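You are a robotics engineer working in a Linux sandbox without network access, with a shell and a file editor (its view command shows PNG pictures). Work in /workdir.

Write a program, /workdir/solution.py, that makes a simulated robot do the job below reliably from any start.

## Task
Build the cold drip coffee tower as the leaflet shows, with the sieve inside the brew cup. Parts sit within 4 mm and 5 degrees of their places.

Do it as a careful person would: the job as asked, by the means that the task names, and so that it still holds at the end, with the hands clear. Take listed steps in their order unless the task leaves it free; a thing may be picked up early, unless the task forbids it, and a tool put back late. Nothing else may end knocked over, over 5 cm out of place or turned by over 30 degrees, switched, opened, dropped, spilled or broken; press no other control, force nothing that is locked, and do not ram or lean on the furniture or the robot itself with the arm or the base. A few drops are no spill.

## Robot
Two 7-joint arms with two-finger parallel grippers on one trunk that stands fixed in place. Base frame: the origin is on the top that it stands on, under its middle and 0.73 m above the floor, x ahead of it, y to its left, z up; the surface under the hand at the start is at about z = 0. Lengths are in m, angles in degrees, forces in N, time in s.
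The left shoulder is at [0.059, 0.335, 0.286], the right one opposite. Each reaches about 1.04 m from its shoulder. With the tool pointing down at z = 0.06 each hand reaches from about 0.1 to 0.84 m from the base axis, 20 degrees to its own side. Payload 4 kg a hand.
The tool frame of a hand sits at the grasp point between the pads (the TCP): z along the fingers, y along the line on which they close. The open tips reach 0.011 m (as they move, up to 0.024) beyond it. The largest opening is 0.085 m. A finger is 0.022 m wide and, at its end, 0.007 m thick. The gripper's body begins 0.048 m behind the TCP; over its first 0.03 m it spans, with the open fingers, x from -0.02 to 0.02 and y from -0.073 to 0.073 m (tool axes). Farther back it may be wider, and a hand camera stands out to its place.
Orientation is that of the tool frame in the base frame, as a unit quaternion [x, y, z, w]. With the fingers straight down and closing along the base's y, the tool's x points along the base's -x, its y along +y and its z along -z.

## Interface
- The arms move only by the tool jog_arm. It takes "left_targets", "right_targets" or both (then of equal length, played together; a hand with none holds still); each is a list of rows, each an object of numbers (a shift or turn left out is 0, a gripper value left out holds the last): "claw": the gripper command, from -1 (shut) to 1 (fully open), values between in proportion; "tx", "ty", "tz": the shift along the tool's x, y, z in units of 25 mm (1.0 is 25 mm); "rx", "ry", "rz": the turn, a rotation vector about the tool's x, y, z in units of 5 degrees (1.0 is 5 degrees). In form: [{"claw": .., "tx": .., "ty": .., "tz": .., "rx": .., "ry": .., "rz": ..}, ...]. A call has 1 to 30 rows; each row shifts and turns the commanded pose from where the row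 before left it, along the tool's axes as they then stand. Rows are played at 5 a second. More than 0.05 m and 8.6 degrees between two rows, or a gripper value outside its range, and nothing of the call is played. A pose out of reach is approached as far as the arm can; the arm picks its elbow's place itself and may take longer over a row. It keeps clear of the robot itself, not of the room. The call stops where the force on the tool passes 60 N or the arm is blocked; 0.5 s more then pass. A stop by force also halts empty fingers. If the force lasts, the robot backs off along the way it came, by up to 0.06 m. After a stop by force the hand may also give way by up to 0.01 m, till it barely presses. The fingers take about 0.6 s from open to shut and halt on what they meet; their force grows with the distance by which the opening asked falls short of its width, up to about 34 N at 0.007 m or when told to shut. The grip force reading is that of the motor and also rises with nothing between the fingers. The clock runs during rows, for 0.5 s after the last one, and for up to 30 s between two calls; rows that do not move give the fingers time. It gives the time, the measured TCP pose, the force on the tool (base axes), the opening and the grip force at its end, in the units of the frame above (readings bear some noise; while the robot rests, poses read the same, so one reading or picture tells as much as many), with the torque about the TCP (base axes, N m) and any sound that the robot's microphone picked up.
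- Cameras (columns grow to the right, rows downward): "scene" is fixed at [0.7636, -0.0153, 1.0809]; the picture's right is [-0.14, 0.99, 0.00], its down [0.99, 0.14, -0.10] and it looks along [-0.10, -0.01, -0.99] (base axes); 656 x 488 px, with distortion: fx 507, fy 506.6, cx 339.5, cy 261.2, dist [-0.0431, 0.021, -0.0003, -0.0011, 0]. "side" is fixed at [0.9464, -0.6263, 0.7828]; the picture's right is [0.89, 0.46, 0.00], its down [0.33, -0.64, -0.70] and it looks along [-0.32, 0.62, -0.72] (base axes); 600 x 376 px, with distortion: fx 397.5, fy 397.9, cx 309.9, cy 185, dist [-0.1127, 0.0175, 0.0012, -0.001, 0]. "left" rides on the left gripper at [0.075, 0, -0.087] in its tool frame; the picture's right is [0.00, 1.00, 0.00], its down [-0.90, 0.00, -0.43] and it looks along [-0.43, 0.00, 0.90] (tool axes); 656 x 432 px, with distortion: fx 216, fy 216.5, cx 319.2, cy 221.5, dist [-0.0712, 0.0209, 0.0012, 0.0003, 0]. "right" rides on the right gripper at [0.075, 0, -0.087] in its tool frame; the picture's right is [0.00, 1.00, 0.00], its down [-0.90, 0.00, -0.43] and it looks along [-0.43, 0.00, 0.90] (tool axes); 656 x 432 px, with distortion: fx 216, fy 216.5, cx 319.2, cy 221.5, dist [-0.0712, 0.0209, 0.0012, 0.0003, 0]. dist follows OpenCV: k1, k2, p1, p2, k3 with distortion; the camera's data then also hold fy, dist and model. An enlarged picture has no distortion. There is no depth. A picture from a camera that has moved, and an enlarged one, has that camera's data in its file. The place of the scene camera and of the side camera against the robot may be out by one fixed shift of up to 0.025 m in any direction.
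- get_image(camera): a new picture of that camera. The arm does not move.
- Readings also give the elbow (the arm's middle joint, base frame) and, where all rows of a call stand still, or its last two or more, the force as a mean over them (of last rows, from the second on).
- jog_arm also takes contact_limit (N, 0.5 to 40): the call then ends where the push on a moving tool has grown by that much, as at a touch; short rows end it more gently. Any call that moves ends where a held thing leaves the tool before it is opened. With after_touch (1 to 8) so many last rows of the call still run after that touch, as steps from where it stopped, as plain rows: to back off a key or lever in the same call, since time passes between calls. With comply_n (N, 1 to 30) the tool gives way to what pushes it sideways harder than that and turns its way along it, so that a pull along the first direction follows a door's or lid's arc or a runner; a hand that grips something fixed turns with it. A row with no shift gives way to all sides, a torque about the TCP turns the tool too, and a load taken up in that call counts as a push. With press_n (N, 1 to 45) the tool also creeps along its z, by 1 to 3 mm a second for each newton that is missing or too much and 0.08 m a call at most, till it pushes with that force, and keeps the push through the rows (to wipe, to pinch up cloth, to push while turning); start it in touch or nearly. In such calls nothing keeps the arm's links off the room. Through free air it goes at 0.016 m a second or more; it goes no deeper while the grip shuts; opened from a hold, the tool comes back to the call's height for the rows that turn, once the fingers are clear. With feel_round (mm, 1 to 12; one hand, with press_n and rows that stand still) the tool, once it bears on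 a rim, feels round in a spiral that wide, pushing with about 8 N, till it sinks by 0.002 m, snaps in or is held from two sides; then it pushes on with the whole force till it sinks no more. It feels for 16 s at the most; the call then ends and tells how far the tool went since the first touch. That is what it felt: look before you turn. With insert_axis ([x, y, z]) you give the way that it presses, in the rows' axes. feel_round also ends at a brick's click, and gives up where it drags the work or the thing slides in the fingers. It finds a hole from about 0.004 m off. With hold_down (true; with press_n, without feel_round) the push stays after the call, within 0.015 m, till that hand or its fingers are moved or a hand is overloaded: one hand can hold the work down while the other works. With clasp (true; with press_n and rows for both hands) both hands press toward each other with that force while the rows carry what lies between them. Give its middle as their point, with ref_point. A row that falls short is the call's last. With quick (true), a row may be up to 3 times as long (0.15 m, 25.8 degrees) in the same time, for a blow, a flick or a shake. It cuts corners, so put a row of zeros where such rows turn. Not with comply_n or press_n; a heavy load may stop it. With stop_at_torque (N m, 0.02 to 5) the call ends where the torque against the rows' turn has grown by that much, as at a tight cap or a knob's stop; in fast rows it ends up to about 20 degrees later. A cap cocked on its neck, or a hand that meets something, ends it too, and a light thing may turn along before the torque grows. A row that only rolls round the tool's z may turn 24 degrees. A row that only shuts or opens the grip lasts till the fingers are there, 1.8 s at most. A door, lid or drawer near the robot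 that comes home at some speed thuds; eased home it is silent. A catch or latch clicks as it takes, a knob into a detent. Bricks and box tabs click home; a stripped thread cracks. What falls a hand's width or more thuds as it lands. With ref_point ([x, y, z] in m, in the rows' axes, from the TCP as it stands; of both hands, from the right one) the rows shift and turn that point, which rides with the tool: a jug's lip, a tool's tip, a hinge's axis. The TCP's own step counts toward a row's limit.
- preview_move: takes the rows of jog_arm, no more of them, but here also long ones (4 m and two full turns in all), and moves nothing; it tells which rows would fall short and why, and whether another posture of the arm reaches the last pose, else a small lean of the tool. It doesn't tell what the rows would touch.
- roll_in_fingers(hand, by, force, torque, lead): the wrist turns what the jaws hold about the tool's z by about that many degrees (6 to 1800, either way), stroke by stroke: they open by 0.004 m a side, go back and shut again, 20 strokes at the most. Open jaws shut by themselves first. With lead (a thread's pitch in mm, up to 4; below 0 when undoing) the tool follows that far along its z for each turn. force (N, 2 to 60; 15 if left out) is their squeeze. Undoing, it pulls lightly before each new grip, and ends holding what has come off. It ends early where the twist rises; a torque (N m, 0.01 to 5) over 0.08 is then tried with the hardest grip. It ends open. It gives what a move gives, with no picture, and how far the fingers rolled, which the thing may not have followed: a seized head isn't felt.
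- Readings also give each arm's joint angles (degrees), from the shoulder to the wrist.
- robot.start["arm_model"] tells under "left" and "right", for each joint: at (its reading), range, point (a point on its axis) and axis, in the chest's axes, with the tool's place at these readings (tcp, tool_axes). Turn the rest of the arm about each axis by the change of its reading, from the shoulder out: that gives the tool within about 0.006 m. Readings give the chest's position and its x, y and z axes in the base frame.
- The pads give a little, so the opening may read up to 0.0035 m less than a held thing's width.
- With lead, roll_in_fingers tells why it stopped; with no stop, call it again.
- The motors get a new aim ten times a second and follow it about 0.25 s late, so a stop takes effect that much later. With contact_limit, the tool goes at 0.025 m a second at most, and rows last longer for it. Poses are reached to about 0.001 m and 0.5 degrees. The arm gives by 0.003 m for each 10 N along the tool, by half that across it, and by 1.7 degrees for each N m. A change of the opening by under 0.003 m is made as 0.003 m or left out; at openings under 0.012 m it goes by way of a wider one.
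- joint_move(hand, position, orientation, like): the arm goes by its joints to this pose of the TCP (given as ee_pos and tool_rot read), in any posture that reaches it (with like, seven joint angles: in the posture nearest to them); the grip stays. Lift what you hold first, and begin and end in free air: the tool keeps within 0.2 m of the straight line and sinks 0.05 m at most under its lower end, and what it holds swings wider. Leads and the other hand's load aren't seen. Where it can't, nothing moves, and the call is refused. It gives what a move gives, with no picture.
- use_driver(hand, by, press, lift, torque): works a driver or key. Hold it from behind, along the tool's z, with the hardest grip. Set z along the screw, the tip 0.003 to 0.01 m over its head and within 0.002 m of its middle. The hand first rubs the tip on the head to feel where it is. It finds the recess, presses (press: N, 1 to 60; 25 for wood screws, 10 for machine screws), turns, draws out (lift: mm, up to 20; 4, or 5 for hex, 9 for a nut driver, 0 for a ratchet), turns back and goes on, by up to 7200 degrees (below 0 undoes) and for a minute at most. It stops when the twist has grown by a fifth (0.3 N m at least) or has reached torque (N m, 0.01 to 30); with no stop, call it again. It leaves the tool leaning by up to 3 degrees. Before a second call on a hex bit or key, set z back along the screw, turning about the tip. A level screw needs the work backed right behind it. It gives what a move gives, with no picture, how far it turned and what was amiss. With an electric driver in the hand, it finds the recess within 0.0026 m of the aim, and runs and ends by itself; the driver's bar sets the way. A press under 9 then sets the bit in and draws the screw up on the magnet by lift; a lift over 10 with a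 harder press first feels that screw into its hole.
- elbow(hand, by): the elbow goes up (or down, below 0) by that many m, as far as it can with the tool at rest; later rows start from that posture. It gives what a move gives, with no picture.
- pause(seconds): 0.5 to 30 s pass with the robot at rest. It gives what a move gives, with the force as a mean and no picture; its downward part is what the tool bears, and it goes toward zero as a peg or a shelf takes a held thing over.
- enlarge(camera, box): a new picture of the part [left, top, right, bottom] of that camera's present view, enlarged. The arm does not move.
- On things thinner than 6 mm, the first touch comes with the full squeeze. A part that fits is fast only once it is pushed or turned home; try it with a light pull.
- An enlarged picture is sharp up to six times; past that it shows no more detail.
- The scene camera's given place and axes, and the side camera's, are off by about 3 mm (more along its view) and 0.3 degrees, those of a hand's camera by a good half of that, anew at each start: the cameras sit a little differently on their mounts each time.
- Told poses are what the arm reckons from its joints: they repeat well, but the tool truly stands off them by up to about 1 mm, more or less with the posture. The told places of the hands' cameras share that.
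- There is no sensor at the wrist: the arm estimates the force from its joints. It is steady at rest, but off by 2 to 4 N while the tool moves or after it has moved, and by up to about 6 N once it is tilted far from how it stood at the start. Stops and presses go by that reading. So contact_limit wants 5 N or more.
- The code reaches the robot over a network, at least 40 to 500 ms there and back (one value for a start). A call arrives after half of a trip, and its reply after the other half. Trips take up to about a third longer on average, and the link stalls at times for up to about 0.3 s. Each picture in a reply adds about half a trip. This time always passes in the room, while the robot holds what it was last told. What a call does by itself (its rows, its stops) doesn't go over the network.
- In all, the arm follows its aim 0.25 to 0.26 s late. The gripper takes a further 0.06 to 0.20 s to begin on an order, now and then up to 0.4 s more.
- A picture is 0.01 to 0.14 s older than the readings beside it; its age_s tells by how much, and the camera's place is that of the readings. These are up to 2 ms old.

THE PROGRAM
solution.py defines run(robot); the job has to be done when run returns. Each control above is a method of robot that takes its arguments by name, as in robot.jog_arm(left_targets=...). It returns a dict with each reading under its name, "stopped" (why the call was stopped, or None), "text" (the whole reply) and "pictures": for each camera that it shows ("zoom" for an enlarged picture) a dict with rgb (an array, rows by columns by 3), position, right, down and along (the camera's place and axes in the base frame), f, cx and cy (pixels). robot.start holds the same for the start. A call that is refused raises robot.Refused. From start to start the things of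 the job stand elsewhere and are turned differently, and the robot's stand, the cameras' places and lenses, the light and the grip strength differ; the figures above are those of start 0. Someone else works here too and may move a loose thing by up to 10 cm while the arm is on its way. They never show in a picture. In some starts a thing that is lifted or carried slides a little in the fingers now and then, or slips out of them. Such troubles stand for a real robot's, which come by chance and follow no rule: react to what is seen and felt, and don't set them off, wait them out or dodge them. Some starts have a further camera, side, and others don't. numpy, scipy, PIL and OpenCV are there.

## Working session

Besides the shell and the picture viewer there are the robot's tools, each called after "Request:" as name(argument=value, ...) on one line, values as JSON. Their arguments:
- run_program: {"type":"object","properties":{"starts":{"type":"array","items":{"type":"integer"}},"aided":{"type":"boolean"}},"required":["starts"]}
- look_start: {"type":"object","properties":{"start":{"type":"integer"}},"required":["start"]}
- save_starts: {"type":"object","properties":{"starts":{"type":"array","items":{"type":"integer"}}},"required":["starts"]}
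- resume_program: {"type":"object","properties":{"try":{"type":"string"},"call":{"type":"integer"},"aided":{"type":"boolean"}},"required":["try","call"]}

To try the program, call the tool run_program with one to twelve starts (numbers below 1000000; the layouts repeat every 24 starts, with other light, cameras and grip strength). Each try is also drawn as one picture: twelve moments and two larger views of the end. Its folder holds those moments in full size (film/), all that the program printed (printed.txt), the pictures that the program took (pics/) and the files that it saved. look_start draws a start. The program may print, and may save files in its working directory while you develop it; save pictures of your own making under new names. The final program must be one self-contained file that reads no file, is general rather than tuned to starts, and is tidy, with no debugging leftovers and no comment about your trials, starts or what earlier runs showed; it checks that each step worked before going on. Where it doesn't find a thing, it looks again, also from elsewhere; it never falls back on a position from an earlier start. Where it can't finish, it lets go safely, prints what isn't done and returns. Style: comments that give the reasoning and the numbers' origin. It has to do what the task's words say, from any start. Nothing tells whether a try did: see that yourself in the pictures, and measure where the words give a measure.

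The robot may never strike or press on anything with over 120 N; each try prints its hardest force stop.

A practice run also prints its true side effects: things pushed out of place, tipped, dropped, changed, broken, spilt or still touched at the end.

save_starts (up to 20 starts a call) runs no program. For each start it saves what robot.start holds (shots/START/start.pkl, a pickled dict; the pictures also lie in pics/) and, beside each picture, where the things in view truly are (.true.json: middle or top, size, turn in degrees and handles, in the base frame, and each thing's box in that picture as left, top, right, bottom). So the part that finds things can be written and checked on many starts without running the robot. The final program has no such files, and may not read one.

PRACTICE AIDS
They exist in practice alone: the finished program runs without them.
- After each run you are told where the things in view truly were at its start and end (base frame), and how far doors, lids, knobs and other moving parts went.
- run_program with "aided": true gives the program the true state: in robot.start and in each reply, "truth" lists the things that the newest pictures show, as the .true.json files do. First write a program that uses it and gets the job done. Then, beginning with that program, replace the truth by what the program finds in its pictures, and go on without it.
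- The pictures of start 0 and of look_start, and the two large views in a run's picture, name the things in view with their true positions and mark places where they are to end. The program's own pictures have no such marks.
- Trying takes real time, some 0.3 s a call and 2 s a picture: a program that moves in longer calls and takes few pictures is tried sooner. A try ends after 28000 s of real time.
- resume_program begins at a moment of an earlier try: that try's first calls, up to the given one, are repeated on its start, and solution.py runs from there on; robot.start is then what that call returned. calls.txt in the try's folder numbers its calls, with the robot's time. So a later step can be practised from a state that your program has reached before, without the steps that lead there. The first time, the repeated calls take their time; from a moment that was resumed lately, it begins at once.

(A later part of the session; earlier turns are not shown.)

```bash
cd /workdir && cat src/g_job.py
```

```text
# ---------------------------------------------------------------- the job

# The leaflet's steps: the part, the step whose part bears it (0 is the base), and the figures of its Place.
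# The fingers are too thick to open inside the cup, so the sieve is let go 15 mm over the cup's floor.
STEPS = {1: (CARAFE, 0, (0, 0, 20), 5),
         **{2 + post: (LONG_POST, 0, PITCH / MM * way + (0, 0, 6), 14) for post, way in enumerate(around(3))},
         5: (RING, 0, (0, 0, 136), 22),
         6: (CUP, 5, (0, 0, -23), 32),
         7: (SIEVE, 6, (0, 0, 4.5), 55.5, 15),
         8: (DISH, 6, (0, 0, 53), 7),
         **{9 + post: (SHORT_POST, 2 + post, (0, 0, 139), 13) for post in range(3)},
         12: (RING, 0, (0, 0, 230), 14),
         13: (RESERVOIR, 12, (0, 0, -20), 29),
         14: (LID, 13, (0, 0, 97), 7),
         15: (ROD, 14, (0, 0, -62), 81)}
TRIES = 10  # for each step


class Job:
    def __init__(self, robot):
        readings = dict(robot.start)
        self.setbacks = (Trouble, robot.Refused)
        self.arms = [Arm(robot, name, readings) for name in HANDS]
        self.scene = Camera(robot, "scene")
        self.table = Table()
        self.plan = Planner(self.table, self.arms)
        self.origin = None  # where the part in hand was taken from
        self.failures = 0  # at the present step

    # ---- moving

    def go(self, arm, goal, within=6 * MM):
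        *stops, goal = self.plan.route(arm, goal)
        stride = 28 * MM if arm.load else 45 * MM
        for stop in stops:
            if min(norm(stop.p - arm.pose.p) + 0.1 * norm(turn_between(stop.R, arm.pose.R)), norm(stop.p - goal.p)) > 3 * MM:
                arm.move(stop, stride, max(within, 6 * MM))
        arm.move(goal, stride, within)

    @staticmethod
    def parking(arm):
        """High beside the arm's own end of the mat, where it hides nothing from the scene camera."""
        return Pose((0.42, arm.side * 0.52, 0.34), turn(UP * arm.side * 150 * DEG) @ DOWN)

    def park(self, arm):
        goal = self.parking(arm)
        if arm.load:
            goal = Pose(goal.p, arm.pose.R)
        if norm(arm.pose.p - goal.p) > 30 * MM:
            self.go(arm, goal, 25 * MM)
        if not arm.load:
            arm.unwind(goal)

    # ---- finding things

    def scene_views(self, margin):
        """Enlarged pictures along the mat, which overlap by more than a ring's width."""
        low, high = self.table.mat
        reach = (high[0] - low[0]) / 2 + margin + 70 * MM
        middles = np.linspace(low[1] + 0.1 - margin, high[1] - 0.1 + margin, 2 + int((high[1] - low[1]) / 0.3))
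        return [self.scene.look(camera_pose(self.scene.lens), ((low[0] + high[0]) / 2, y, low[2]) + reach * around(12),
                                [arm.hand for arm in self.arms]) for y in middles]

    def measure_mat(self, view):
        self.scene.mat, points = find_mat(view)
        self.table.mat = np.percentile(points, (0.5, 99.5), axis=0)

    def learn_hand(self, arm, base):
        """Looks at the base with the hand turned four ways, which parts the camera's error from the base's place."""
        # Nothing as laid out stands higher than 0.17 m.
        over = Pose(base.pose.p * (1, 1, 0) + UP * 0.22, DOWN)
        turns = over * spins(24)
        views = []
        for roll, pitch in ((-135, 0), (-45, 12), (45, 0), (135, -12)):
            tool = turns[np.argmin(np.abs(arm.posture(turns)[3] + arm.side * roll * DEG))]
            if not views:
                arm.move(tool.raised_to(0.3))
            arm.move(tool.twisted(np.r_[0, 0, 0, tool.R[:, 1] * pitch * DEG], base.middle))
            if not views:
                wide = arm.look(base.surroundings(70 * MM))
                arm.camera.mat = find_mat(wide)[0]
                base, _ = locate([wide], base, (), spans((45, 45, 0)), leeway(base, (2, 2, 2), 0, 3), True)
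            views.append(arm.look(base.surroundings(10 * MM)))
        base = Thing(BASE, Pose(base.pose.p, frame_on(UP, base.pose.R[:, 0])).raised_to(MAT))
        base = calibrate(views, base, leeway(base, (5, 5, 2), 0, 3))
        arm.move(arm.pose.raised_to(0.3))
        arm.move(self.parking(arm), within=25 * MM)
        if min(agreement([view], [base], ()) for view in views) < LIKELY:
            raise Trouble("the base is not where it was seen")
        return base

    def get_ready(self):
        """Finds the base, ties the three cameras together on it, and finds the parts."""
        for arm in self.arms:
            arm.move(arm.pose.raised_to(max(arm.pose.p[2], 0.34)), within=25 * MM)
            arm.unwind(self.parking(arm))
            arm.move(self.parking(arm), within=25 * MM)
        for camera in (self.scene, *(arm.camera for arm in self.arms)):
            camera.offset, camera.error = np.zeros(3), np.zeros(6)
        whole = self.scene.look(camera_pose(self.scene.lens))
        self.measure_mat(whole)
        views = self.scene_views(0)
        seen = self.table.find_standing(BASE, views, LIKELY)
        if not seen:
            raise Trouble("the base is not in sight")
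        left = self.learn_hand(self.arms[0], Thing(BASE, seen.pose.raised_to(MAT)))
        right = self.learn_hand(self.arms[1], left)
        if norm(left.pose.p - right.pose.p) > 8 * MM:
            raise Trouble("the base has been moved")
        base = Thing(BASE, Pose((left.pose.p + right.pose.p) / 2, frame_on(UP, left.pose.R[:, 0] + right.pose.R[:, 0])))
        for camera, own in ((self.arms[0].camera, left), (self.arms[1].camera, right), (self.scene, seen)):
            camera.offset = base.pose.p - own.pose.p
        self.table.begin(base)
        self.measure_mat(whole)
        self.table.gather(views)

    def survey(self):
        """Checks the tower and the loose parts from above, and searches for any part that is missing."""
        table = self.table
        for arm in self.arms:
            self.park(arm)
        views, whole = self.scene_views(STRAY), self.scene.look(camera_pose(self.scene.lens))
        for thing in table.confirm(views, [thing for thing in table.loose if all(arm.load is not thing for arm in self.arms)]):
            table.lose(thing)
        view = best_view(views, table.tower[0].middle)
        if agreement([view], table.tower, table.loose) < LIKELY:
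            moved = spun([view], search([view], table.tower, (), spans((110, 110, 0))), ())
            if agreement([view], moved, table.loose) > LIKELY:
                table.move_tower(moved, True)
        for shape in table.missing():
            self.seek(shape, views, whole)
        if not table.missing():
            table.remember(whole)

    def outlooks(self, shape, views, whole):
        """Views, and places in them, to seek a part in: where the scene has changed, then all along the mat by hand."""
        table = self.table
        table.changes = table.changes_in(whole)
        yield views, table.places(STRAY)
        table.changes = None
        low, high = table.mat
        stations = [np.array([(low[0] + high[0]) / 2, y, table.level]) for y in np.linspace(low[1] + 0.05, high[1] - 0.05, 5)]
        for centre in sorted(stations, key=lambda centre: norm(centre - table.lost.get(shape, table.foot))):
            arm = self.free_arm(centre)
            self.go(arm, self.plan.vantage(arm, centre, centre + 0.42 * UP + 0.12 * around(8), np.zeros(8)), 25 * MM)
            yield [arm.look(centre + 0.3 * around(12))], [place for place in table.places(STRAY) if abs(place[1] - centre[1]) < 0.16]

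    def seek(self, shape, views, whole):
        """Looks for a missing part. A match counts only once a hand has seen it from close by and from two sides."""
        for outlook in self.outlooks(shape, views, whole):
            tried = []
            for thing, value in self.table.find(shape, *outlook, fallen=True):
                if value > LIKELY and len(tried) < 3 and not any(map(thing.matches, tried)):
                    tried.append(Thing(shape, thing.pose))
                    self.table.loose.append(thing)
                    if self.verify(thing):
                        return
                    self.table.loose.remove(thing)

    def audit(self):
        """Looks at the whole tower from either side, and strikes off the parts that are no longer in it."""
        table, views = self.table, []
        skin = np.concatenate([thing.skin for thing in table.tower])
        centre = (skin.min(0) + skin.max(0)) / 2
        for arm in self.arms:
            if not arm.load:
                self.park(self.plan.other(arm))
                eyes = self.plan.side_eyes(arm, centre + UP * 50 * MM)
                self.go(arm, self.plan.vantage(arm, centre, eyes, 8 * eyes[:, 2]), 25 * MM)
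                views.append(arm.look(skin))
        self.register(views, 0)
        before = len(table.tower)
        for thing in table.tower[:0:-1]:
            others = table.things(thing)
            if sum(len(view.marks([thing], others, 5)[0]) for view in views) < 40:  # the sieve, for one, is hidden
                continue
            # Shade takes the colour out of steel and china, so clear edges count by themselves.
            found, value = locate(views, thing, others, spans((2, 2, 0)), leeway(thing, (1, 1, 1), 1), count=1)
            if value < 0.55 and likeness(views, found, others) < SEATED:
                table.lose(thing)
            elif thing.shape is RING:  # all that is under it is caged in by its posts
                break
        if len(table.tower) < before:
            raise Trouble("parts have come off the tower")

    # ---- taking

    def inspect(self, arm, thing, hover):
        """Measures the thing from two sides, ending at that pose of the tool. Tells how like its shape it looks."""
        table = self.table
        asides = hover.shifted(70 * MM * around(8) + 20 * MM * UP)
        eyes = (asides * arm.mount).p
        parallax = angle(eyes - thing.middle, (hover * arm.mount).p - thing.middle)
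        hidden = [1 - in_sight(thing.skin, eye, [Hand(pose, arm.opening), *table.things(thing)]).mean()
                  for eye, pose in zip(eyes, asides)]
        costs = (np.maximum(arm.strain(asides) - 0.5, 0) * 2 + hidden - parallax
                 + np.maximum(1 - table.clearance(arm.cloud(asides, arm.skin)) / (25 * MM), 0) * 2)
        self.go(arm, asides[np.argmin(costs)])
        frame = thing.surroundings(20 * MM if thing.upright else 40 * MM)  # a lying part may be the other way round
        views = [arm.look(frame)]
        self.go(arm, hover)
        views.append(arm.look(frame))
        others = table.things(thing)
        if thing.upright:
            found, _ = locate(views, thing, others, leeway(thing, (12, 12, 10), 0, 4), leeway(thing, (2, 2, 2), 1, 2))
        else:
            # From above, a tilt is seen only roughly, so the search starts wide, led by the colours, and closes in.
            found = thing
            for shift, lean in ((20, 35), (10, 15), (4, 6)):
                coarse, fine = leeway(found, (shift, shift, shift), lean, 6), leeway(found, (2, 2, 2), 4, 2)
                found = right_way_round(views, locate(views, found, others, coarse, fine, shift > 4)[0], others)
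            flat = Thing(thing.shape, thing.shape.resting(found.middle, thing.shape.lying(found.pose.axis), table.level))
            flat, value = locate(views, flat, others, spans((5, 5, 0), (0, 0, 4)), spans((2, 2, 0), (0, 0, 2)))
            found = flat if value > agreement(views, [found], others) - 0.05 else found
        values = [likeness([view], found, others) for view in views]
        borne = -8 * MM < found.skin[:, 2].min() - table.level < 25 * MM  # by the mat, a fixture or the base
        if min(values) < LIKELY or not borne or not table.has_room(found, thing):
            table.mirages.append(thing)
            raise Lost(thing, "is not where it was seen")
        thing.pose = found.pose
        return np.mean(values)

    def free_arm(self, point):
        """The arm on that side, unless it holds something. The other one is taken out of its way."""
        arm = min(self.arms, key=lambda arm: (bool(arm.load), -arm.side * point[1]))
        self.park(self.plan.other(arm))
        return arm

    def verify(self, thing):
        """Measures the thing from close by. Tells whether it is surely there."""
        arm = self.free_arm(thing.middle)
        eyes = thing.middle + np.concatenate([height * UP + 0.06 * around(8) for height in (0.24, 0.32, 0.4)])
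        try:
            return self.inspect(arm, thing, self.plan.vantage(arm, thing.middle, eyes, 5 * eyes[:, 2])) > SURE
        except Upset:
            raise
        except Trouble:
            return False

    def check_neighbours(self, arm, thing):
        near = [other for other in self.table.loose if other is not thing and norm(other.middle - thing.middle) < 0.19]
        if near and self.failures < 3:
            for other in self.table.confirm([arm.look(np.concatenate([other.surroundings(15 * MM) for other in near]))], near):
                raise Lost(other, "has been moved")

    def take(self, choice, place):
        """Grips the chosen part and lifts it clear. The choice is made anew where a closer look speaks against it."""
        for _ in range(3):
            arm, thing, grasp, spin = choice
            self.park(self.plan.other(arm))
            arm.grip(grasp.width + 2 * grasp.slack)
            planned = (thing.pose * spin * grasp.pose)[0]
            self.inspect(arm, thing, planned.shifted(-planned.axis * HOVER))
            self.check_neighbours(arm, thing)
            tool = (thing.pose * spin * grasp.pose)[0]
            if norm(turn_between(tool.R, planned.R)) < 10 * DEG and self.plan.taking(arm, thing, grasp, spin)[1] is not None:
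                break
            choice = self.plan.choose([thing], place)
            if choice is None:
                raise Trouble(f"there is no way to take the {thing.shape.name}")
        else:
            raise Trouble(f"the {thing.shape.name} looks different each time")
        back = tool.shifted(-tool.axis * HOVER)
        if norm(back.p - arm.pose.p) > 5 * MM:
            arm.move(back)
        arm.move(tool.shifted(-tool.axis * 50 * MM), 15 * MM, 0.8 * MM)
        view = arm.look(thing.surroundings(10 * MM))
        if locate([view], thing, self.table.things(thing), spans((2, 2, 0)), spans((1, 1, 1)), count=1)[1] < LIKELY:
            arm.move(back, 15 * MM)
            raise Lost(thing, "has just been moved")
        if arm.feel(tool, 4.5 * MM) > 3 * MM:
            arm.move(back, 15 * MM)
            raise Trouble(f"the hand met something on its way to the {thing.shape.name}")
        arm.move(tool, within=1 * MM)
        arm.grip(0)
        if abs(arm.opening - grasp.width) > 4.5 * MM:
            arm.grip(grasp.width + 2 * grasp.slack)
            arm.move(back, 15 * MM)
            self.table.mirages.append(thing)
            raise Lost(thing, "was not between the fingers")
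        self.origin = arm.pinched(thing).pose
        arm.load, arm.in_hand, arm.held_width = thing, arm.pose.inverse() * self.origin, arm.opening
        arm.move(arm.pose.shifted(UP * 35 * MM), 7 * MM)
        return arm

    # ---- setting down

    def register(self, views, least=LIKELY):
        """Lines the views up on the tower, so that a part is measured against it and not against the arms.

        What the views agree on is taken to be a move of the tower itself, which is returned.
        """
        tower, others = self.table.tower, self.table.things(*self.table.tower)
        about, fits = tower[0].middle, []
        for start in (tower, search(views, tower, others, spans((5, 5, 0)))):
            twist = refine(views, start, others, leeway(tower[0], (1, 1, 1), 0, 0.3)) * (1, 1, 0, 0, 0, 1)
            fits.append([thing.twisted(twist, start[0].middle) for thing in start])
        found = max(fits, key=lambda fit: agreement(views, fit, others) + 0.04 * (fit is fits[0]))
        for view in views:
            view.shift = -refine([view], found, others, spans((0.7, 0.7, 1)))[:3]
        if agreement(views, found, others) < least:
            raise Upset("the tower is not where it was seen")
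        moved = found[0].middle - about
        self.table.move_tower(found, norm(moved) > 3.5 * MM or all(thing.shape is not RING for thing in tower))
        return moved

    def sight(self, arm, thing, place, shift, lean):
        """Measures the part with both hands' cameras; it may be so far out (mm, degrees). Tells whether it was seen."""
        table = self.table
        anchors = table.tower if place.support in table.tower else []
        near = np.concatenate([thing.surroundings(shift * MM)] + [anchor.skin for anchor in anchors])
        near = near[(norm(near - place.pose.p - UP * place.entry) < 0.09) | (np.arange(len(near)) < len(thing.skin))]
        views = [one.look(near, [self.plan.other(one).hand]) for one in (arm, self.plan.other(arm))]
        moved = self.register(views) if anchors else 0
        if arm.load:
            # Between the pads a part can slide and swing, but hardly move across them. A ring's rim has more play.
            guess, ring = arm.pinched(thing), lean / 3 if thing.shape.holes else 0
            coarse = spans((shift, 2, shift), (ring, lean, ring), arm.pose.R)
            fine = spans((1.5, 1, 1.5), (2, 2, 2) if ring else (0.7, 2, 0.7), arm.pose.R)
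        else:
            guess = Thing(thing.shape, thing.pose.shifted(moved))
            coarse, fine = leeway(guess, (shift, shift, shift), lean), leeway(guess, (1.5, 1.5, 1.5), 2, 2)
        # Little shows of a part that is down in its place, and that little fits many poses nearly as well.
        trust = 0.15 if norm(thing.pose.p - place.pose.p) < place.drop + 4 * MM else 0.04
        found, value = locate(views, guess, table.things(thing), coarse, fine, trust=trust)
        seen = value > LIKELY if arm.load else likeness(views, found, table.things(thing)) > SEATED
        if seen:
            thing.pose = found.pose
            if arm.load:
                arm.in_hand = arm.pose.inverse() * thing.pose
        return seen

    @staticmethod
    def seat(thing, place):
        """The thing's pose at the place, turned about its axis as little as it may be."""
        seat = place.pose
        R = turn(swing(thing.pose.axis, seat.axis)) @ thing.pose.R
        if thing.shape.holes:
            R = seat.R @ turn(UP * 120 * DEG * np.round(turn_between(seat.R, R)[2] / (120 * DEG)))
        return Pose(seat.p, R)

    def miss(self, thing, place, lift):
        """How far any point of the thing is from where it would be so high over its seat."""
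        return norm(thing.skin - self.seat(thing, place).shifted(UP * lift).at(thing.shape.skin)).max()

    def aim(self, arm, place, lift):
        return self.seat(arm.load, place).shifted(UP * lift) * arm.in_hand.inverse()

    def insert(self, arm, place, dither):
        """Lines the held part up just over its mouth and lowers it in. Tells whether it has got down to its seat."""
        thing, over = arm.load, place.entry + 6 * MM
        for _ in range(4):
            arm.move(self.aim(arm, place, over), 8 * MM, 1 * MM)
            if not self.sight(arm, thing, place, 6, 5) and not self.sight(arm, thing, place, 22, 14):
                return False
            if self.miss(thing, place, over) < 2.5 * MM:
                break
        else:
            return False
        arm.move(self.aim(arm, place, over - 2 * MM).shifted(dither), within=0.6 * MM)
        left = arm.feel(self.aim(arm, place, place.drop).shifted(dither), 2 * MM)
        if self.sight(arm, thing, place, 5, 5):
            left = max(thing.middle[2] - place.pose.p[2] - place.drop - thing.shape.height / 2,
                       self.miss(thing, place, place.drop) - 2 * MM)
        return left < 3 * MM

    def let_go(self, arm, release):
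        arm.load = None
        arm.grip(arm.held_width + 2 * release)
        arm.move(arm.pose.shifted(-arm.pose.axis * 25 * MM), 6 * MM)
        arm.move(arm.pose.shifted(-arm.pose.axis * (HOVER - 25 * MM)), 20 * MM)

    def goal(self, arm, place):
        """The tool's pose for letting go at the place. A part that cannot get there as it is held is put back."""
        thing = arm.load
        _, tool = self.plan.setting(arm, thing, arm.in_hand.inverse(), round(arm.held_width, 3), place)
        if tool is None:
            self.put_back(arm)
            raise Trouble(f"the {thing.shape.name} was held badly")
        return tool

    def put(self, arm, place):
        """Sets the held part in its place, lets go and checks that it sits there."""
        thing, watcher = arm.load, self.plan.other(arm)
        tool = self.goal(arm, place)
        self.park(watcher)
        self.go(arm, tool.shifted(UP * (place.entry - place.drop + ARRIVAL)))
        self.go(watcher, self.plan.watch_pose(arm, place), 25 * MM)
        watcher.grip(WIDEST)
        # A second and third attempt are a little to either side, in case the pictures mislead.
        for dither in (np.zeros(3), np.zeros(3), *(1.2 * MM * around(3))):
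            if not self.sight(arm, thing, place, 22, 14):
                raise Trouble(f"the {thing.shape.name} is not seen in the hand")
            if self.insert(arm, place, dither):
                break
            arm.move(arm.pose.shifted(UP * (place.pose.p[2] + place.entry + 15 * MM - thing.pose.p[2])), 6 * MM)
        else:
            raise Upset(f"the {thing.shape.name} does not go in")
        # The play of the joints would add up from storey to storey, so a part is eased toward the base's own axis.
        off = (self.table.foot - thing.middle) * (1, 1, 0)
        if 0.6 * MM < norm(off) < 6 * MM:
            arm.move(arm.pose.shifted(unit(off) * min(norm(off), 2 * MM)))
        self.let_go(arm, place.release)
        self.check(arm, thing, place)

    def check(self, arm, thing, place):
        """Makes sure that the part sits in its place. The cup hides the sieve from all but a view from above."""
        seat = self.seat(thing, place)
        for attempt in range(3):
            thing.pose = seat
            if attempt:
                eyes = thing.middle + 0.3 * UP + 0.05 * attempt * around(8)
                self.go(arm, self.plan.vantage(arm, thing.middle, eyes, np.zeros(8)), 25 * MM)
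            seen = self.sight(arm, thing, place, 4, 3) or self.sight(arm, thing, place, 12, 15)
            if seen and self.miss(thing, place, 0) < 3.5 * MM:
                # Of the measured pose only the play to the side is kept; the rest follows from what bears the part.
                thing.pose = Pose(np.r_[thing.middle[:2], place.pose.p[2]], place.pose.R)
                return
        raise Trouble(f"the {thing.shape.name} does not sit right") if seen else Lost(thing, "is not in its place")

    def set_down(self, arm, tool):
        """Lowers the held part till it is borne, at about that pose of the tool. If that is in a hole, it feels round."""
        self.go(arm, tool.shifted(UP * 45 * MM))
        for dither in (np.zeros(3), *(3 * MM * around(6)), np.zeros(3)):
            arm.move(arm.pose.raised_to(tool.p[2] + 45 * MM), 8 * MM)
            arm.move(tool.shifted(dither + UP * 40 * MM), within=1 * MM)
            if arm.feel(tool.shifted(dither), 4 * MM) < 6 * MM:
                break
        self.let_go(arm, 4 * MM)

    def put_back(self, arm):
        self.set_down(arm, self.origin * arm.in_hand.inverse())

    # ---- the steps

    def holder(self):
        return next((arm for arm in self.arms if arm.load), None)

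    def free_spot(self, thing, axis):
        """The roomiest place on the mat near the thing, within easy reach, for it to rest with its axis that way."""
        low, high = self.table.mat
        resting = Thing(thing.shape, thing.shape.resting(thing.middle, axis, self.table.level))
        shifts = lattice(spans((200, 200, 0)), 20 * MM, 0)[:, :3]
        first, last = resting.box(10 * MM)
        shifts = shifts[np.all((first + shifts > low)[:, :2] & (last + shifts < high)[:, :2], 1)]
        room = self.table.clearance(shifts[:, None] + resting.skin, [thing])
        best = np.argmax(np.minimum(room, 30 * MM) - 0.05 * norm(shifts) - 0.1 * self.table.awkwardness(thing.middle + shifts))
        return Place(resting.twisted(np.r_[shifts[best], 0, 0, 0], resting.middle), (0, 0, 0), 0) if room[best] > 4 * MM else None

    def lay_ready(self, thing, place):
        """Sets the thing on the mat so that it can be taken to the place, if there is a way. Tells whether it has."""
        pose = thing.pose
        # It is to stand, or else to lie with its top toward the robot.
        for axis in [UP] * int(thing.shape.stands) + [thing.shape.lying(way) for way in around(8)[[4, 3, 5, 2, 6]]]:
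            spot = self.free_spot(thing, axis)
            if spot is None:
                continue
            thing.pose = spot.pose
            onward = self.plan.choose([thing], place)
            thing.pose = pose
            choice = onward and self.plan.choose([thing], spot)
            if choice:
                arm = self.take(choice, spot)
                self.set_down(arm, self.goal(arm, spot))
                return True
        return False

    def shove(self, thing):
        """Pushes a part that no grasp gets at into the open."""
        plan = self.plan.shoving(thing)
        if plan:
            arm, start, end = plan
            self.park(self.plan.other(arm))
            arm.grip(0)
            self.go(arm, start.shifted(-start.axis * HOVER))
            arm.move(start.shifted(-start.axis * 40 * MM), 15 * MM, 1 * MM)
            if arm.feel(start, 4 * MM) < 3 * MM:
                arm.feel(end, 4 * MM)
            arm.move(arm.pose.shifted(-arm.pose.axis * HOVER), 10 * MM)
            raise Lost(thing, "had to be pushed into the open")

    def bring(self, shape, place):
        """Brings a part of that shape to the place. If no one grasp suits both ends, it only makes it ready for that."""
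        arm = self.holder()
        if arm and (arm.load.shape is not shape or self.failures % 3 == 0):
            self.put_back(arm)
        if not self.holder():
            things = [thing for thing in self.table.loose if thing.shape is shape]
            if not things:
                raise Trouble(f"no {shape.name} is found")
            choice = self.plan.choose(things, place)
            if not choice:
                if not self.verify(things[0]):
                    raise Lost(things[0], "is not where it was seen")
                choice = self.plan.choose(things, place)
            if not choice:
                if not self.lay_ready(things[0], place):
                    self.shove(things[0])
                raise Trouble(f"the {shape.name} could not be taken as it lay")
            arm = self.take(choice, place)
        thing = arm.load
        self.put(arm, place)
        return thing

    def pick_up_reservoir(self):
        """A reservoir that has toppled off its stand leans on other parts or may roll into them, so it is seen to first."""
        table = self.table
        for thing in table.loose:
            if thing.shape is RESERVOIR and (not thing.upright or any(arm.load is thing for arm in self.arms)):
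                if table.stand:
                    self.verify(table.stand)
                    self.bring(RESERVOIR, Place(table.stand, (0, 0, 1), 16))
                elif not self.failures:
                    self.lay_ready(thing, Place(table.tower[0], (0, 0, 210), 29))
                return self.survey()

    def steps_left(self):
        return [step for step in STEPS if step not in self.table.seated]

    def next_step(self):
        step = self.steps_left()[0]
        shape, support, *figures = STEPS[step]
        if step == 1 and self.failures < TRIES - 3:
            self.pick_up_reservoir()
        thing = self.bring(shape, Place(self.table.seated[support], *figures))
        self.table.loose.remove(thing)
        self.table.seated[step] = thing

    def build(self):
        """Takes stock and does the next step, over and over; so after any trouble it goes on from what it finds."""
        upset = False
        for _ in range(len(STEPS) * TRIES):
            try:
                if not self.table.tower:
                    self.get_ready()
                self.survey()
                if upset or not self.steps_left():
                    self.audit()
                if not self.steps_left():
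                    return
                self.next_step()
                upset, self.failures = False, 0
            except self.setbacks as trouble:
                print(f"Trouble: {trouble}.")
                if isinstance(trouble, Lost):
                    self.table.lose(trouble.thing)
                upset, self.failures = isinstance(trouble, Upset), self.failures + 1
                if self.failures == TRIES:
                    return
            self.plan.whim = 0.7 * np.clip(self.failures - 1, 0, 4)

    def finish(self):
        """Lets go of what is still held, takes the hands clear and tells what is not done."""
        for arm in self.arms:
            try:
                if arm.load:
                    self.put_back(arm)
                if self.table.tower:
                    self.park(arm)
            except self.setbacks as trouble:
                print(f"Trouble: {trouble}.")
        undone = [STEPS[step][0].name for step in self.steps_left()]
        print("Not in place: " + ", ".join(undone) + "." if undone else "The tower is built.")


def run(robot):
    job = Job(robot)
    try:
        job.build()
    finally:
        job.finish()
```

```bash
cd /workdir && cat src/e_table.py src/f_plan.py
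```

```text
# ---------------------------------------------------------------- what is where

KIT = [RING] * 2 + [RESERVOIR, CARAFE, CUP, DISH, LID, SIEVE] + [LONG_POST] * 3 + [SHORT_POST] * 3 + [ROD]
TILE = 120 * MM  # a part looks much the same anywhere within a square this wide
STRAY = 0.1  # how far beyond the mat a missing part is sought
SURE, LIKELY = 0.45, 0.3  # likeness at which a part counts as found anywhere, and where it is expected
SEATED = 0.35  # and in the tower, where a part scores 0.43 or more, and its empty place up to 0.26


def likeness(views, thing, others):
    colours = [Template(view, [thing], others, MM, True).shares(np.zeros((1, 6)))[1][0] for view in views]
    return agreement(views, [thing], others) * np.mean(colours)


def best_view(views, point):
    return min(views, key=lambda view: np.max(np.abs(view.project(point) / view.size - 0.5)))


class Table:
    """The tower as far as it is built, the loose parts, and what they are laid out on."""

    def __init__(self):
        self.seated = {}  # for each step that is done, its part; 0 is the base
        self.loose, self.fixtures = [], []
        self.mirages = []  # finds that a closer look has not borne out
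        self.lost = {}  # for a shape, where a part of it was last seen
        self.last_view, self.last_parts = None, []  # the scene when all parts were last accounted for
        self.changes = None  # which of its pixels may now show a lost part
        self.stand = None
        self.mat = None  # low and high corner
        self.level = MAT
        self.back = 0.0  # the x behind which the leaflet may stand
        self.foot = None  # the middle of the base itself, which the play of the upper storeys does not move

    @property
    def tower(self):
        return [self.seated[step] for step in sorted(self.seated)]

    def begin(self, base):
        self.seated, self.foot = {0: base}, base.middle
        # The leaflet's board stands behind the mat, 0.13 m or more from the base's middle.
        self.back, self.level = base.pose.p[0] - 0.13, base.pose.p[2]

    def things(self, *without):
        return [thing for thing in self.tower + self.loose + self.fixtures if thing not in without]

    def missing(self):
        shapes = list(KIT)
        for thing in self.tower[1:] + self.loose:
            shapes.remove(thing.shape)
        return shapes

    def lose(self, thing):
        self.seated = {step: part for step, part in self.seated.items() if part is not thing}
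        self.loose = [part for part in self.loose if part is not thing]
        self.lost[thing.shape] = thing.middle

    def places(self, margin):
        """The middles of the tiles that cover the mat and a margin round it."""
        low, high = self.mat
        counts = np.ceil(((high - low)[:2] + 2 * margin) / TILE).astype(int)
        lines = [(a + b) / 2 + TILE * (np.arange(count) - (count - 1) / 2) for a, b, count in zip(low, high, counts)]
        return [np.array([x, y, low[2]]) for x in lines[0] for y in lines[1]]

    def remember(self, view):
        self.last_view, self.last_parts = view, [Thing(part.shape, part.pose) for part in self.loose]

    def changes_in(self, view):
        """A lost part can only be where the scene looks different than it last did, or where it was itself."""
        if self.last_view is None:
            return None
        # In the blurred root of the brightness the grain stays under 0.02, and the glass of the carafe makes 0.04.
        exposure = np.median(self.last_view.tone / view.tone, (0, 1))
        difference = np.abs(cv2.GaussianBlur(view.tone * exposure - self.last_view.tone, (0, 0), 0.8)).max(2)
        changes = (difference > 0.03).astype(np.uint8)
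        for part in self.last_parts:
            if part.shape in self.missing() and not any(map(part.matches, self.tower + self.loose)):
                cv2.fillConvexPoly(changes, cv2.convexHull(view.project(part.skin).astype(np.int32)), 1)
        return changes

    def credit(self, thing, shifts=np.zeros((1, 3))):
        """How far a find at each of the shifts is to be believed, from 0 to 1: wood's edges look much like parts."""
        # A part is moved by 0.1 m at most, and one that falls seldom rolls much farther.
        away = norm((thing.middle + shifts - self.lost.get(thing.shape, thing.middle + shifts))[:, :2])
        credit = np.interp(away, (0.15, 0.3), (1, 0.7))
        if self.changes is not None:
            skin = thing.skin
            pixels = self.last_view.project(shifts[:, None] + skin[::len(skin) // 24]).round().astype(int)
            column, row = np.moveaxis(np.clip(pixels, 0, self.last_view.size - 1), -1, 0)
            credit *= np.interp(self.changes[row, column].mean(1), (0.2, 0.7), (0.3, 1))
        return credit

    def move_tower(self, found, slid):
        """Takes over the poses found for the tower's parts. Unless it has slid, they only tell how its top stands."""
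        for thing, there in zip(self.tower, found):
            thing.pose = there.pose
        if slid:
            self.foot = self.tower[0].middle

    def off_leaflet(self, points):
        """The distance from the leaflet's board, which leans back and is 0.27 m high."""
        return np.maximum((points[..., 0] - self.back + 0.5 * points[..., 2]) * 0.9, points[..., 2] - 0.28)

    def clearance(self, clouds, without=(), hand=None):
        """The least distance of each cloud of points from the things, the leaflet and another hand."""
        points = clouds.reshape(-1, 3)
        gaps = np.minimum(self.off_leaflet(points), Shape.BORDER)
        if hand:
            gaps = np.minimum(gaps, hand.gap(points))
        low, high = points.min(0), points.max(0)
        for thing in self.things(*without):
            first, last = thing.box(Shape.BORDER)
            if np.all(first < high) and np.all(last > low):
                near = np.flatnonzero((points[:, 2] < last[2]) & (points[:, 1] > first[1]) & (points[:, 1] < last[1]))
                gaps[near] = np.minimum(gaps[near], thing.gap(points[near]))
        return gaps.reshape(clouds.shape[:-1]).min(-1)

    def awkwardness(self, points):
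        """How far the points lie from where the hand has room: off the tower and the leaflet, within reach, on the mat."""
        cramped = np.maximum(0.2 - norm((points - self.foot)[..., :2]), 0)
        astray = norm((points - np.clip(points, *self.mat))[..., :2])
        return 2 * cramped + np.maximum(np.abs(points[..., 0] - self.foot[0]) - 0.07, 0) + 10 * astray

    def has_room(self, thing, *without):
        """Whether the thing can be there, given what is known; a fit may be some millimetres out."""
        skin = thing.skin
        # A part may stand in a fixture, and the leaflet is full of pictures of the parts.
        others = [other for other in self.things(*without) if thing.shape is STAND or other not in self.fixtures]
        return self.off_leaflet(thing.middle) > 0 and all(
            np.mean(other.gap(skin) < 1 * MM) < 0.15 and other.gap(thing.middle) > -3 * MM
            and norm(other.middle - thing.middle) > 15 * MM for other in others)

    def confirm(self, views, things):
        """Follows the things where they have shifted a little. Returns those that should be in sight and are not."""
        absent = []
        for thing in things:
            view, others = best_view(views, thing.middle), self.things(thing)
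            if view.shows(thing.skin, others).mean() < 0.4 or view.frames(thing.skin).mean() < 0.9:
                continue
            found, _ = locate([view], thing, others, spans((7, 7, 0)), spans((2, 2, 1), (1, 1, 0)), True, 1)
            if likeness([view], found, others) < LIKELY:
                absent.append(thing)
            elif thing.upright:
                thing.pose = thing.pose.shifted((found.middle - thing.middle) * (1, 1, 0))
        return absent

    def guesses(self, shape, views, places, tilt):
        """The best rough matches of the shape, tilted so far in any direction, in the tiles round the places."""
        blur = 3 * MM if tilt else 2.5 * MM
        shifts = lattice(spans((TILE / 2 / MM, TILE / 2 / MM, 0)), blur, 0)
        sway = np.sin(tilt) * max(shape.height / 2, shape.radius)
        axes = around(1 + int(sway * np.pi / blur / 1.4)) * np.sin(tilt) + UP * np.cos(tilt)
        found = []
        for place in places:
            view = best_view(views, place)
            spots = place + shifts[:, :3] + UP * shape.radius
            colours = view.layers(2.0)[[DIRECTIONS + COLOURS.index(colour) for colour, _, _ in shape.paint]].max(0)
            pixels = np.clip((view.project(spots) / 2).astype(int) + 1, 0, np.array(colours.shape[::-1]) - 1)
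            if tilt and np.sum(in_sight(spots[colours[pixels[:, 1], pixels[:, 0]] > 0.5], view.pose.p, self.things())) < 5:
                continue
            for axis in axes:
                thing = Thing(shape, shape.resting(place, axis, self.level))
                credit = self.credit(thing, shifts[:, :3])
                near, credit = shifts[credit > LIKELY], credit[credit > LIKELY]
                if len(near) == 0:
                    continue
                scores = Template(view, [thing], (), blur, True).scores(near) * credit
                for _ in range(3):
                    best = np.argmax(scores)
                    found.append((scores[best], Thing(shape, thing.pose.shifted(near[best, :3])), view))
                    scores[norm(near - near[best]) < 20 * MM] = 0
        return sorted(found, key=lambda guess: -guess[0])

    def fit(self, view, thing, tilt):
        """Fits a rough match closely. One picture hardly tells height or tilt, so what lies flat is kept on the mat."""
        others, shape = self.tower + self.loose, thing.shape
        if tilt == shape.lies:
            coarse, fine = spans((4, 4, 0), (0, 0, 12)), spans((2, 2, 0), (0, 0, 4))
        elif tilt % 180:
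            coarse, fine = leeway(thing, (4, 4, 0), 12), leeway(thing, (2, 2, 10), 4, 1)
        else:
            coarse, fine = spans((4, 4, 0)), leeway(thing, (2, 2, 10 if shape.holes else 2), 0, 1)
        thing, _ = locate([view], thing, others, coarse, fine, True, 1)
        if tilt % 180 and (turned := right_way_round([view], thing, others)) is not thing:
            thing, _ = locate([view], turned, others, coarse, fine, True, 1)
        if shape.holes:
            thing, = spun([view], [thing], others)
            thing = thing.twisted(refine([view], [thing], others, fine), thing.middle)
        sunk = max(shape.resting(thing.middle, thing.pose.axis, self.level).p[2] - thing.pose.p[2], 0)
        sight = view.pose.p - thing.middle
        return Thing(shape, thing.pose.shifted(sight * sunk / sight[2]))

    def find(self, shape, views, places, fallen=False):
        """The matches of the shape that are not parts known already, each with its likeness, the best first."""
        tilts = {0: 1.0}  # and how far each is believed; the steep ones are for a part that leans on something
        if fallen:
            tilts.update({25: 0.8} if shape.holes else {**dict.fromkeys((25, 54, 78, 102, 180), 0.8), shape.lies: 1.0})
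        found = []
        for tilt, belief in tilts.items():
            tried = []
            for _, thing, view in self.guesses(shape, views, places, tilt * DEG):
                if any(map(thing.matches, tried)) or not self.has_room(thing):
                    continue
                tried.append(thing)
                thing = self.fit(view, thing, tilt)
                value = likeness([view], thing, self.tower + self.loose) * self.credit(thing)[0] * belief
                if self.has_room(thing):
                    found.append((thing, value * 0.7 ** sum(map(thing.matches, self.mirages))))
                if len(tried) == 6:
                    break
        return sorted(found, key=lambda match: -match[1])

    def find_standing(self, shape, views, least=SURE):
        """The best match of the shape upright on the mat, if it is good enough."""
        return next((thing for thing, value in self.find(shape, views, self.places(0)) if value > least), None)

    def gather(self, views):
        """Finds the parts as they are laid out. What each stands in or on stays there when the part is taken."""
        def under(shapes):
            return [Thing(shapes[thing.shape], Pose(thing.pose.p).raised_to(self.level))
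                    for thing in self.loose if thing.shape in shapes and thing.upright]

        for shape in self.missing():
            self.loose += filter(None, [self.find_standing(shape, views)])
        self.fixtures = under({LONG_POST: RACK, SHORT_POST: PEG, ROD: BLOCK, RING: BARS})
        # The stand shows only where the reservoir is off it.
        self.stand = self.find_standing(STAND, views)
        self.fixtures += [self.stand] if self.stand else under({RESERVOIR: STAND})


# ---------------------------------------------------------------- planning

HOVER = 90 * MM  # how far back along its axis the hand looks at a part, before a grip and after one
ARRIVAL = 30 * MM  # a part arrives this high over its mouth, in case it has slid down in the fingers


class Place:
    """Where a part goes: at an offset from the thing that bears it (figures in mm).

    entry: how far it travels from the mouth to its seat. drop: how far above the seat the fingers must let go.
    """

    def __init__(self, support, offset, entry, drop=0):
        self.support, self.offset = support, Pose(np.multiply(offset, MM))
        self.entry, self.drop = entry * MM, drop * MM
        self.release = (2 if drop else 4) * MM  # each finger opens by this much; less where there is no room

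    @property
    def pose(self):
        return self.support.pose * self.offset


class Grasp:
    """The tool's pose in a part's frame, the width held, the room beside each open finger, and how poor a hold it is."""

    def __init__(self, pose, width, slack, cost):
        self.pose, self.width, self.slack, self.cost = pose, width, slack, cost


@functools.cache
def grasps(shape):
    """Every way to hold the shape across its axis, the best first. A ring is held by its rim, between two holes."""
    found = []
    for rank, (width, z0, z1) in enumerate(shape.grips):
        end = fingertip(width)
        stretch = np.outer(np.arange(z0 + 0.25 * MM, z1, 0.5 * MM), UP)
        heights = z1 + np.r_[np.arange(12, -18, -1.5), np.arange(-18, (z0 - z1) / MM, -12)] * MM
        mounts = [Pose(np.zeros(3))]
        tilts = [0] + [sign * tilt for tilt in (8, 15, 22, 30, 45, 60, 75, 90, 105, 120, 135) for sign in (1, -1)]
        if shape.holes:
            rim = Pose(around(6)[1] * (shape.radius - width / 2), turn(-30 * DEG * UP))
            mounts, tilts = [rim, rim * spins(2)[1]], [0]
        for tilt, lying in itertools.product(tilts, (False, True)):
            R, options, kept = turn((0, tilt * DEG, 0)) @ DOWN, [], []
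            offs = np.array((0, 4, 7, 10, 13) if abs(tilt) > 20 else (0,)) * MM
            if lying:  # on a thin part that lies on the mat, the corner of the pad has to stay 3 mm over the mat
                offs = [np.abs(R[0]) @ (11, 0, 15) * MM - max(width / 2 - 3 * MM, 3 * MM)] * int(abs(tilt) >= 30 and width < 30 * MM)
            # The pad's working face is 18 mm wide and reaches from 2 to 30 mm behind the tip; off draws it back.
            for height, off in itertools.product(heights, offs):
                pose = Pose((np.sign(tilt) * off, 0, height) - R[:, 2] * (end - 15 * MM), R)
                x, _, z = pose.local(stretch).T
                contact = np.sum((np.abs(x) < 9 * MM) & (z < end - 2 * MM) & (z > end - 30 * MM)) * 0.5 * MM
                if contact >= 3.5 * MM and shape.gap((mounts[0] * pose).at(hand_skin(width + 6 * MM))).min() >= 2 * MM:
                    options.append((abs(tilt) / 18 + 5 * (1 - contact / min(z1 - z0, 28 * MM)) + off / (10 * MM)
                                    + (z1 - height) / (60 * MM) + 3 * rank, pose))
            for cost, pose in sorted(options, key=lambda option: option[0]):
                if all(norm(pose.p - other) > (1 + min(abs(tilt) / 8, 3) + cost / 3 * bool(tilt)) * MM for other in kept):
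                    kept.append(pose.p)
                    found += [Grasp(mount * pose, width, slack * MM, cost + extra)
                              for mount in mounts for slack, extra in ((8, 0), (4, 1.5))]
    return sorted(found, key=lambda grasp: grasp.cost)


class Planner:
    """Chooses hands, grasps and ways. Costs are in no unit: 1 is about as bad as a grasp tilted by 18 degrees."""

    def __init__(self, table, arms):
        self.table, self.arms = table, arms
        self.random = np.random.default_rng(0)
        self.whim = 0.0  # grows with each failure, so that the same choice is not made again

    def other(self, arm):
        return self.arms[1 - self.arms.index(arm)]

    def easiest(self, arm, tools, ways, skin, thing, ample, limit):
        """The cost and index of the best of the tool poses, each of which must also be good when shifted by the ways.

        With no limit to the cost, a choice made earlier is being checked; it may then use up the margins that it left.
        """
        least, bearable, limit = (0, 1.25, np.inf) if limit is None else (1.5 * MM, 1, limit)
        ways = np.array([np.broadcast_to(way, tools.p.shape) for way in ways])
        strains = np.max([arm.strain(tools.shifted(way)) for way in ways], 0)
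        costs = 3 * strains ** 2 + 0.1 * np.abs(arm.posture(tools)[3]) + self.whim * self.random.random(len(strains))
        order = np.argsort(costs)
        order = order[(strains[order] <= bearable) & (costs[order] < limit)]
        order = order[tools[order].at(skin)[..., 2].min(-1) > self.table.level + least]
        if len(order):  # a sample of the points rules most of them out quickly
            order = order[self.table.clearance(tools[order].at(skin[::11]), [thing]) > least]
        best = None
        for index in order:
            if costs[index] >= limit - 0.1:
                break
            gap = self.table.clearance(arm.cloud(tools[index].shifted(ways[:, index]), skin), [thing]).min()
            cost = costs[index] + 3 * max(0, 1 - gap / ample) ** 2
            if gap > least and cost < limit:
                limit, best = cost, index
        return (np.inf, None) if best is None else (limit, best)

    def taking(self, arm, thing, grasp, turns, limit=None):
        tools = thing.pose * turns * grasp.pose
        ways = [np.zeros(3), -tools.axis * HOVER / 2, -tools.axis * HOVER, UP * 60 * MM]
        return self.easiest(arm, tools, ways, hand_skin(grasp.width + 2 * grasp.slack), thing, 10 * MM, limit)

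    def setting(self, arm, thing, held, width, place, limit=None):
        """The cost and the tool's pose for letting go there, with the tool at the pose held in the part's frame."""
        tools = place.pose.shifted(UP * place.drop) * spins(thing.shape.turns) * held
        ways = [np.zeros(3), -tools.axis * HOVER, UP * (place.entry - place.drop + ARRIVAL)]
        skin = np.r_[hand_skin(width), hand_skin(width + 2 * place.release)]
        cost, index = self.easiest(arm, tools, ways, skin, thing, 4 * MM, limit)
        return cost, None if index is None else tools[index]

    def choose(self, things, place):
        """The arm, the thing, the grasp and its turn that suit both the taking and the setting down; None if none do."""
        best, limit = None, np.inf
        turns = spins(things[0].shape.turns)
        for grasp in grasps(things[0].shape):
            if grasp.cost > limit - 0.3:
                break
            for arm, thing in itertools.product(self.arms, things):
                cost = grasp.cost - 0.5 * arm.side * thing.middle[1] + 0.3 + self.whim * self.random.random()
                taking, index = self.taking(arm, thing, grasp, turns, limit - cost)
                if index is not None:
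                    cost += taking
                    cost += self.setting(arm, thing, grasp.pose, grasp.width, place, limit - cost)[0]
                    if cost < limit:
                        limit, best = cost, (arm, thing, grasp, turns[index:index + 1])
        return best

    def shoving(self, thing):
        """The arm, and two poses between which its shut fingers push the thing into the open; None if there is no way."""
        table, skin, best, limit = self.table, hand_skin(0), None, np.inf
        leans = turn(np.concatenate([lean * DEG * around(12) for lean in (10, 25, 40, 55)]))
        # A lying part only goes straight when it is pushed along its axis or square to it.
        for heading in frame_on(UP, thing.pose.axis) @ spins(12 if thing.upright else 4).R:
            way, R = heading[:, 0], (leans[:, None] @ heading @ spins(4).R @ DOWN).reshape(-1, 3, 3)
            behind = thing.middle + way * (np.min((thing.skin - thing.middle) @ way) - 14 * MM)
            tools = Pose(behind - R[..., 2] * fingertip(0), R)
            tools = tools.shifted(np.outer(table.level + 2 * MM - tools.at(skin)[..., 2].min(1), UP))
            tools = tools[thing.gap(tools.at(skin)).min(1) > 2 * MM]
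            for push, arm in itertools.product(np.outer((30, 60, 90), way) * MM, self.arms):
                room = table.clearance(np.linspace(push / 6, push, 6)[:, None] + thing.skin, [thing])
                cost = 40 * table.awkwardness(thing.middle + push) + 100 * max(30 * MM - room[-1], 0)
                if room.min() > 0 and len(tools.p):
                    ways = [share * push - back * tools.axis for share in (0, 0.5, 1) for back in (0, HOVER)]
                    effort, index = self.easiest(arm, tools, ways, skin, thing, 10 * MM, limit - cost)
                    if index is not None:
                        limit, best = cost + effort, (arm, tools[index], tools[index].shifted(push))
        return best

    def route(self, arm, goal):
        """Poses to pass on the way to the goal: up, across and down, with a way round to a high end if need be."""
        start, skin, without, hand = arm.pose, arm.skin, [arm.load], self.other(arm).hand
        low, high = sorted((start, goal), key=lambda pose: pose.p[2])
        options = []
        for level in low.p[2] + np.arange(0, 0.36, 0.02):
            top = max(level, high.p[2])
            options.append([low.raised_to(level), high.raised_to(top)])
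            if level < top - 0.03:
                options += [[low.raised_to(level), via.raised_to(level), via, high] for via in high.shifted(0.17 * around(8))]
        if low is goal:
            options = [stops[::-1] for stops in options]
        # What slips out of a low hand falls less far, so height costs as well as length.
        costs = [norm(np.diff([pose.p for pose in (start, *stops, goal)], axis=0)).sum() + 0.03 * len(stops)
                 + 0.5 * min(pose.p[2] for pose in stops) for stops in options]
        bearable = max(1.3, arm.strain(start) + 0.05, arm.strain(goal) + 0.05)
        ample = 22 * MM if arm.load else 35 * MM
        best, limit = None, np.inf
        for index in np.argsort(costs):
            if costs[index] >= limit:
                break
            stops = options[index] + [goal]
            *across, down = [arm.line(a, b, 25 * MM) for a, b in zip(stops, stops[1:])]
            if max(arm.strain(leg).max() for leg in (*across, down)) > bearable:
                continue
            clouds = np.concatenate([arm.cloud(leg, skin) for leg in across])
            gap = min(self.table.clearance(clouds, without, hand).min(), clouds[..., 2].min() - self.table.level)
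            cost = costs[index] + 20 * max(0, ample - gap)
            if gap > 4 * MM and cost < limit and self.table.clearance(arm.cloud(down, skin), without).min() > 1 * MM:
                best, limit = stops, cost
        if best is None:
            raise Trouble(f"the {arm.name} arm has no clear way to {np.round(goal.p, 3)}")
        return best

    def vantage(self, arm, centre, eyes, costs):
        """The easiest tool pose that puts the camera at one of the eyes, each with a cost of its own, facing centre."""
        ahead, across = arm.mount.axis, arm.mount.R[:, 0]
        sights = [frame_on(ahead + aside * across).T for aside in (0, -0.5, 0.5)]
        rolls = spins(12).R
        R = np.array([frame_on(centre - eye) @ rolls @ sight for eye in eyes for sight in sights]).reshape(-1, 3, 3)
        tools = Pose(np.repeat(eyes, 36, 0) - R @ arm.mount.p, R)
        strains = arm.strain(tools)
        costs = (np.repeat(costs, 36) + 2 * strains ** 2 + 0.6 * angle(tools.axis, -UP) ** 2
                 + 0.15 * norm(turn_between(arm.pose.R, R)))
        for index in np.argsort(costs):
            cloud = arm.cloud(tools[index], arm.skin)
            gap = self.table.clearance(cloud, [arm.load], self.other(arm).hand)
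            if strains[index] < 1 and min(gap, cloud[:, 2].min() - self.table.level) > 45 * MM:
                return tools[index]
        raise Trouble(f"the {arm.name} arm has no place to look from")

    @staticmethod
    def side_eyes(arm, centre):
        """Places on the arm's own side from which to look across at the centre, with the fingers well away from it."""
        return np.array([centre + 0.37 * (np.cos(rise) * around(1, arm.side * bearing)[0] + np.sin(rise) * UP)
                         for rise in np.array((20, 30, 42)) * DEG for bearing in np.arange(45, 136, 15) * DEG])

    def watch_pose(self, arm, place):
        """Where the other hand sees the held part and what bears it, along the closing line, about which a part swings."""
        watcher, thing = self.other(arm), arm.load
        mouth = place.pose.p + UP * place.entry
        seated = Thing(thing.shape, thing.pose.shifted(place.pose.p - thing.pose.p))
        points = np.r_[seated.skin, thing.skin]
        eyes = self.side_eyes(watcher, mouth)
        seen = np.array([in_sight(points, eye, [*self.table.things(thing), arm.hand]).mean() for eye in eyes])
        along = np.abs(unit(eyes - mouth) @ arm.pose.R[:, 1])
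        costs = 3 * (1 - seen) + 2 * (1 - along) + 2 * self.whim * self.random.random(len(eyes))
        return self.vantage(watcher, (mouth + thing.middle) / 2, eyes, costs)
```

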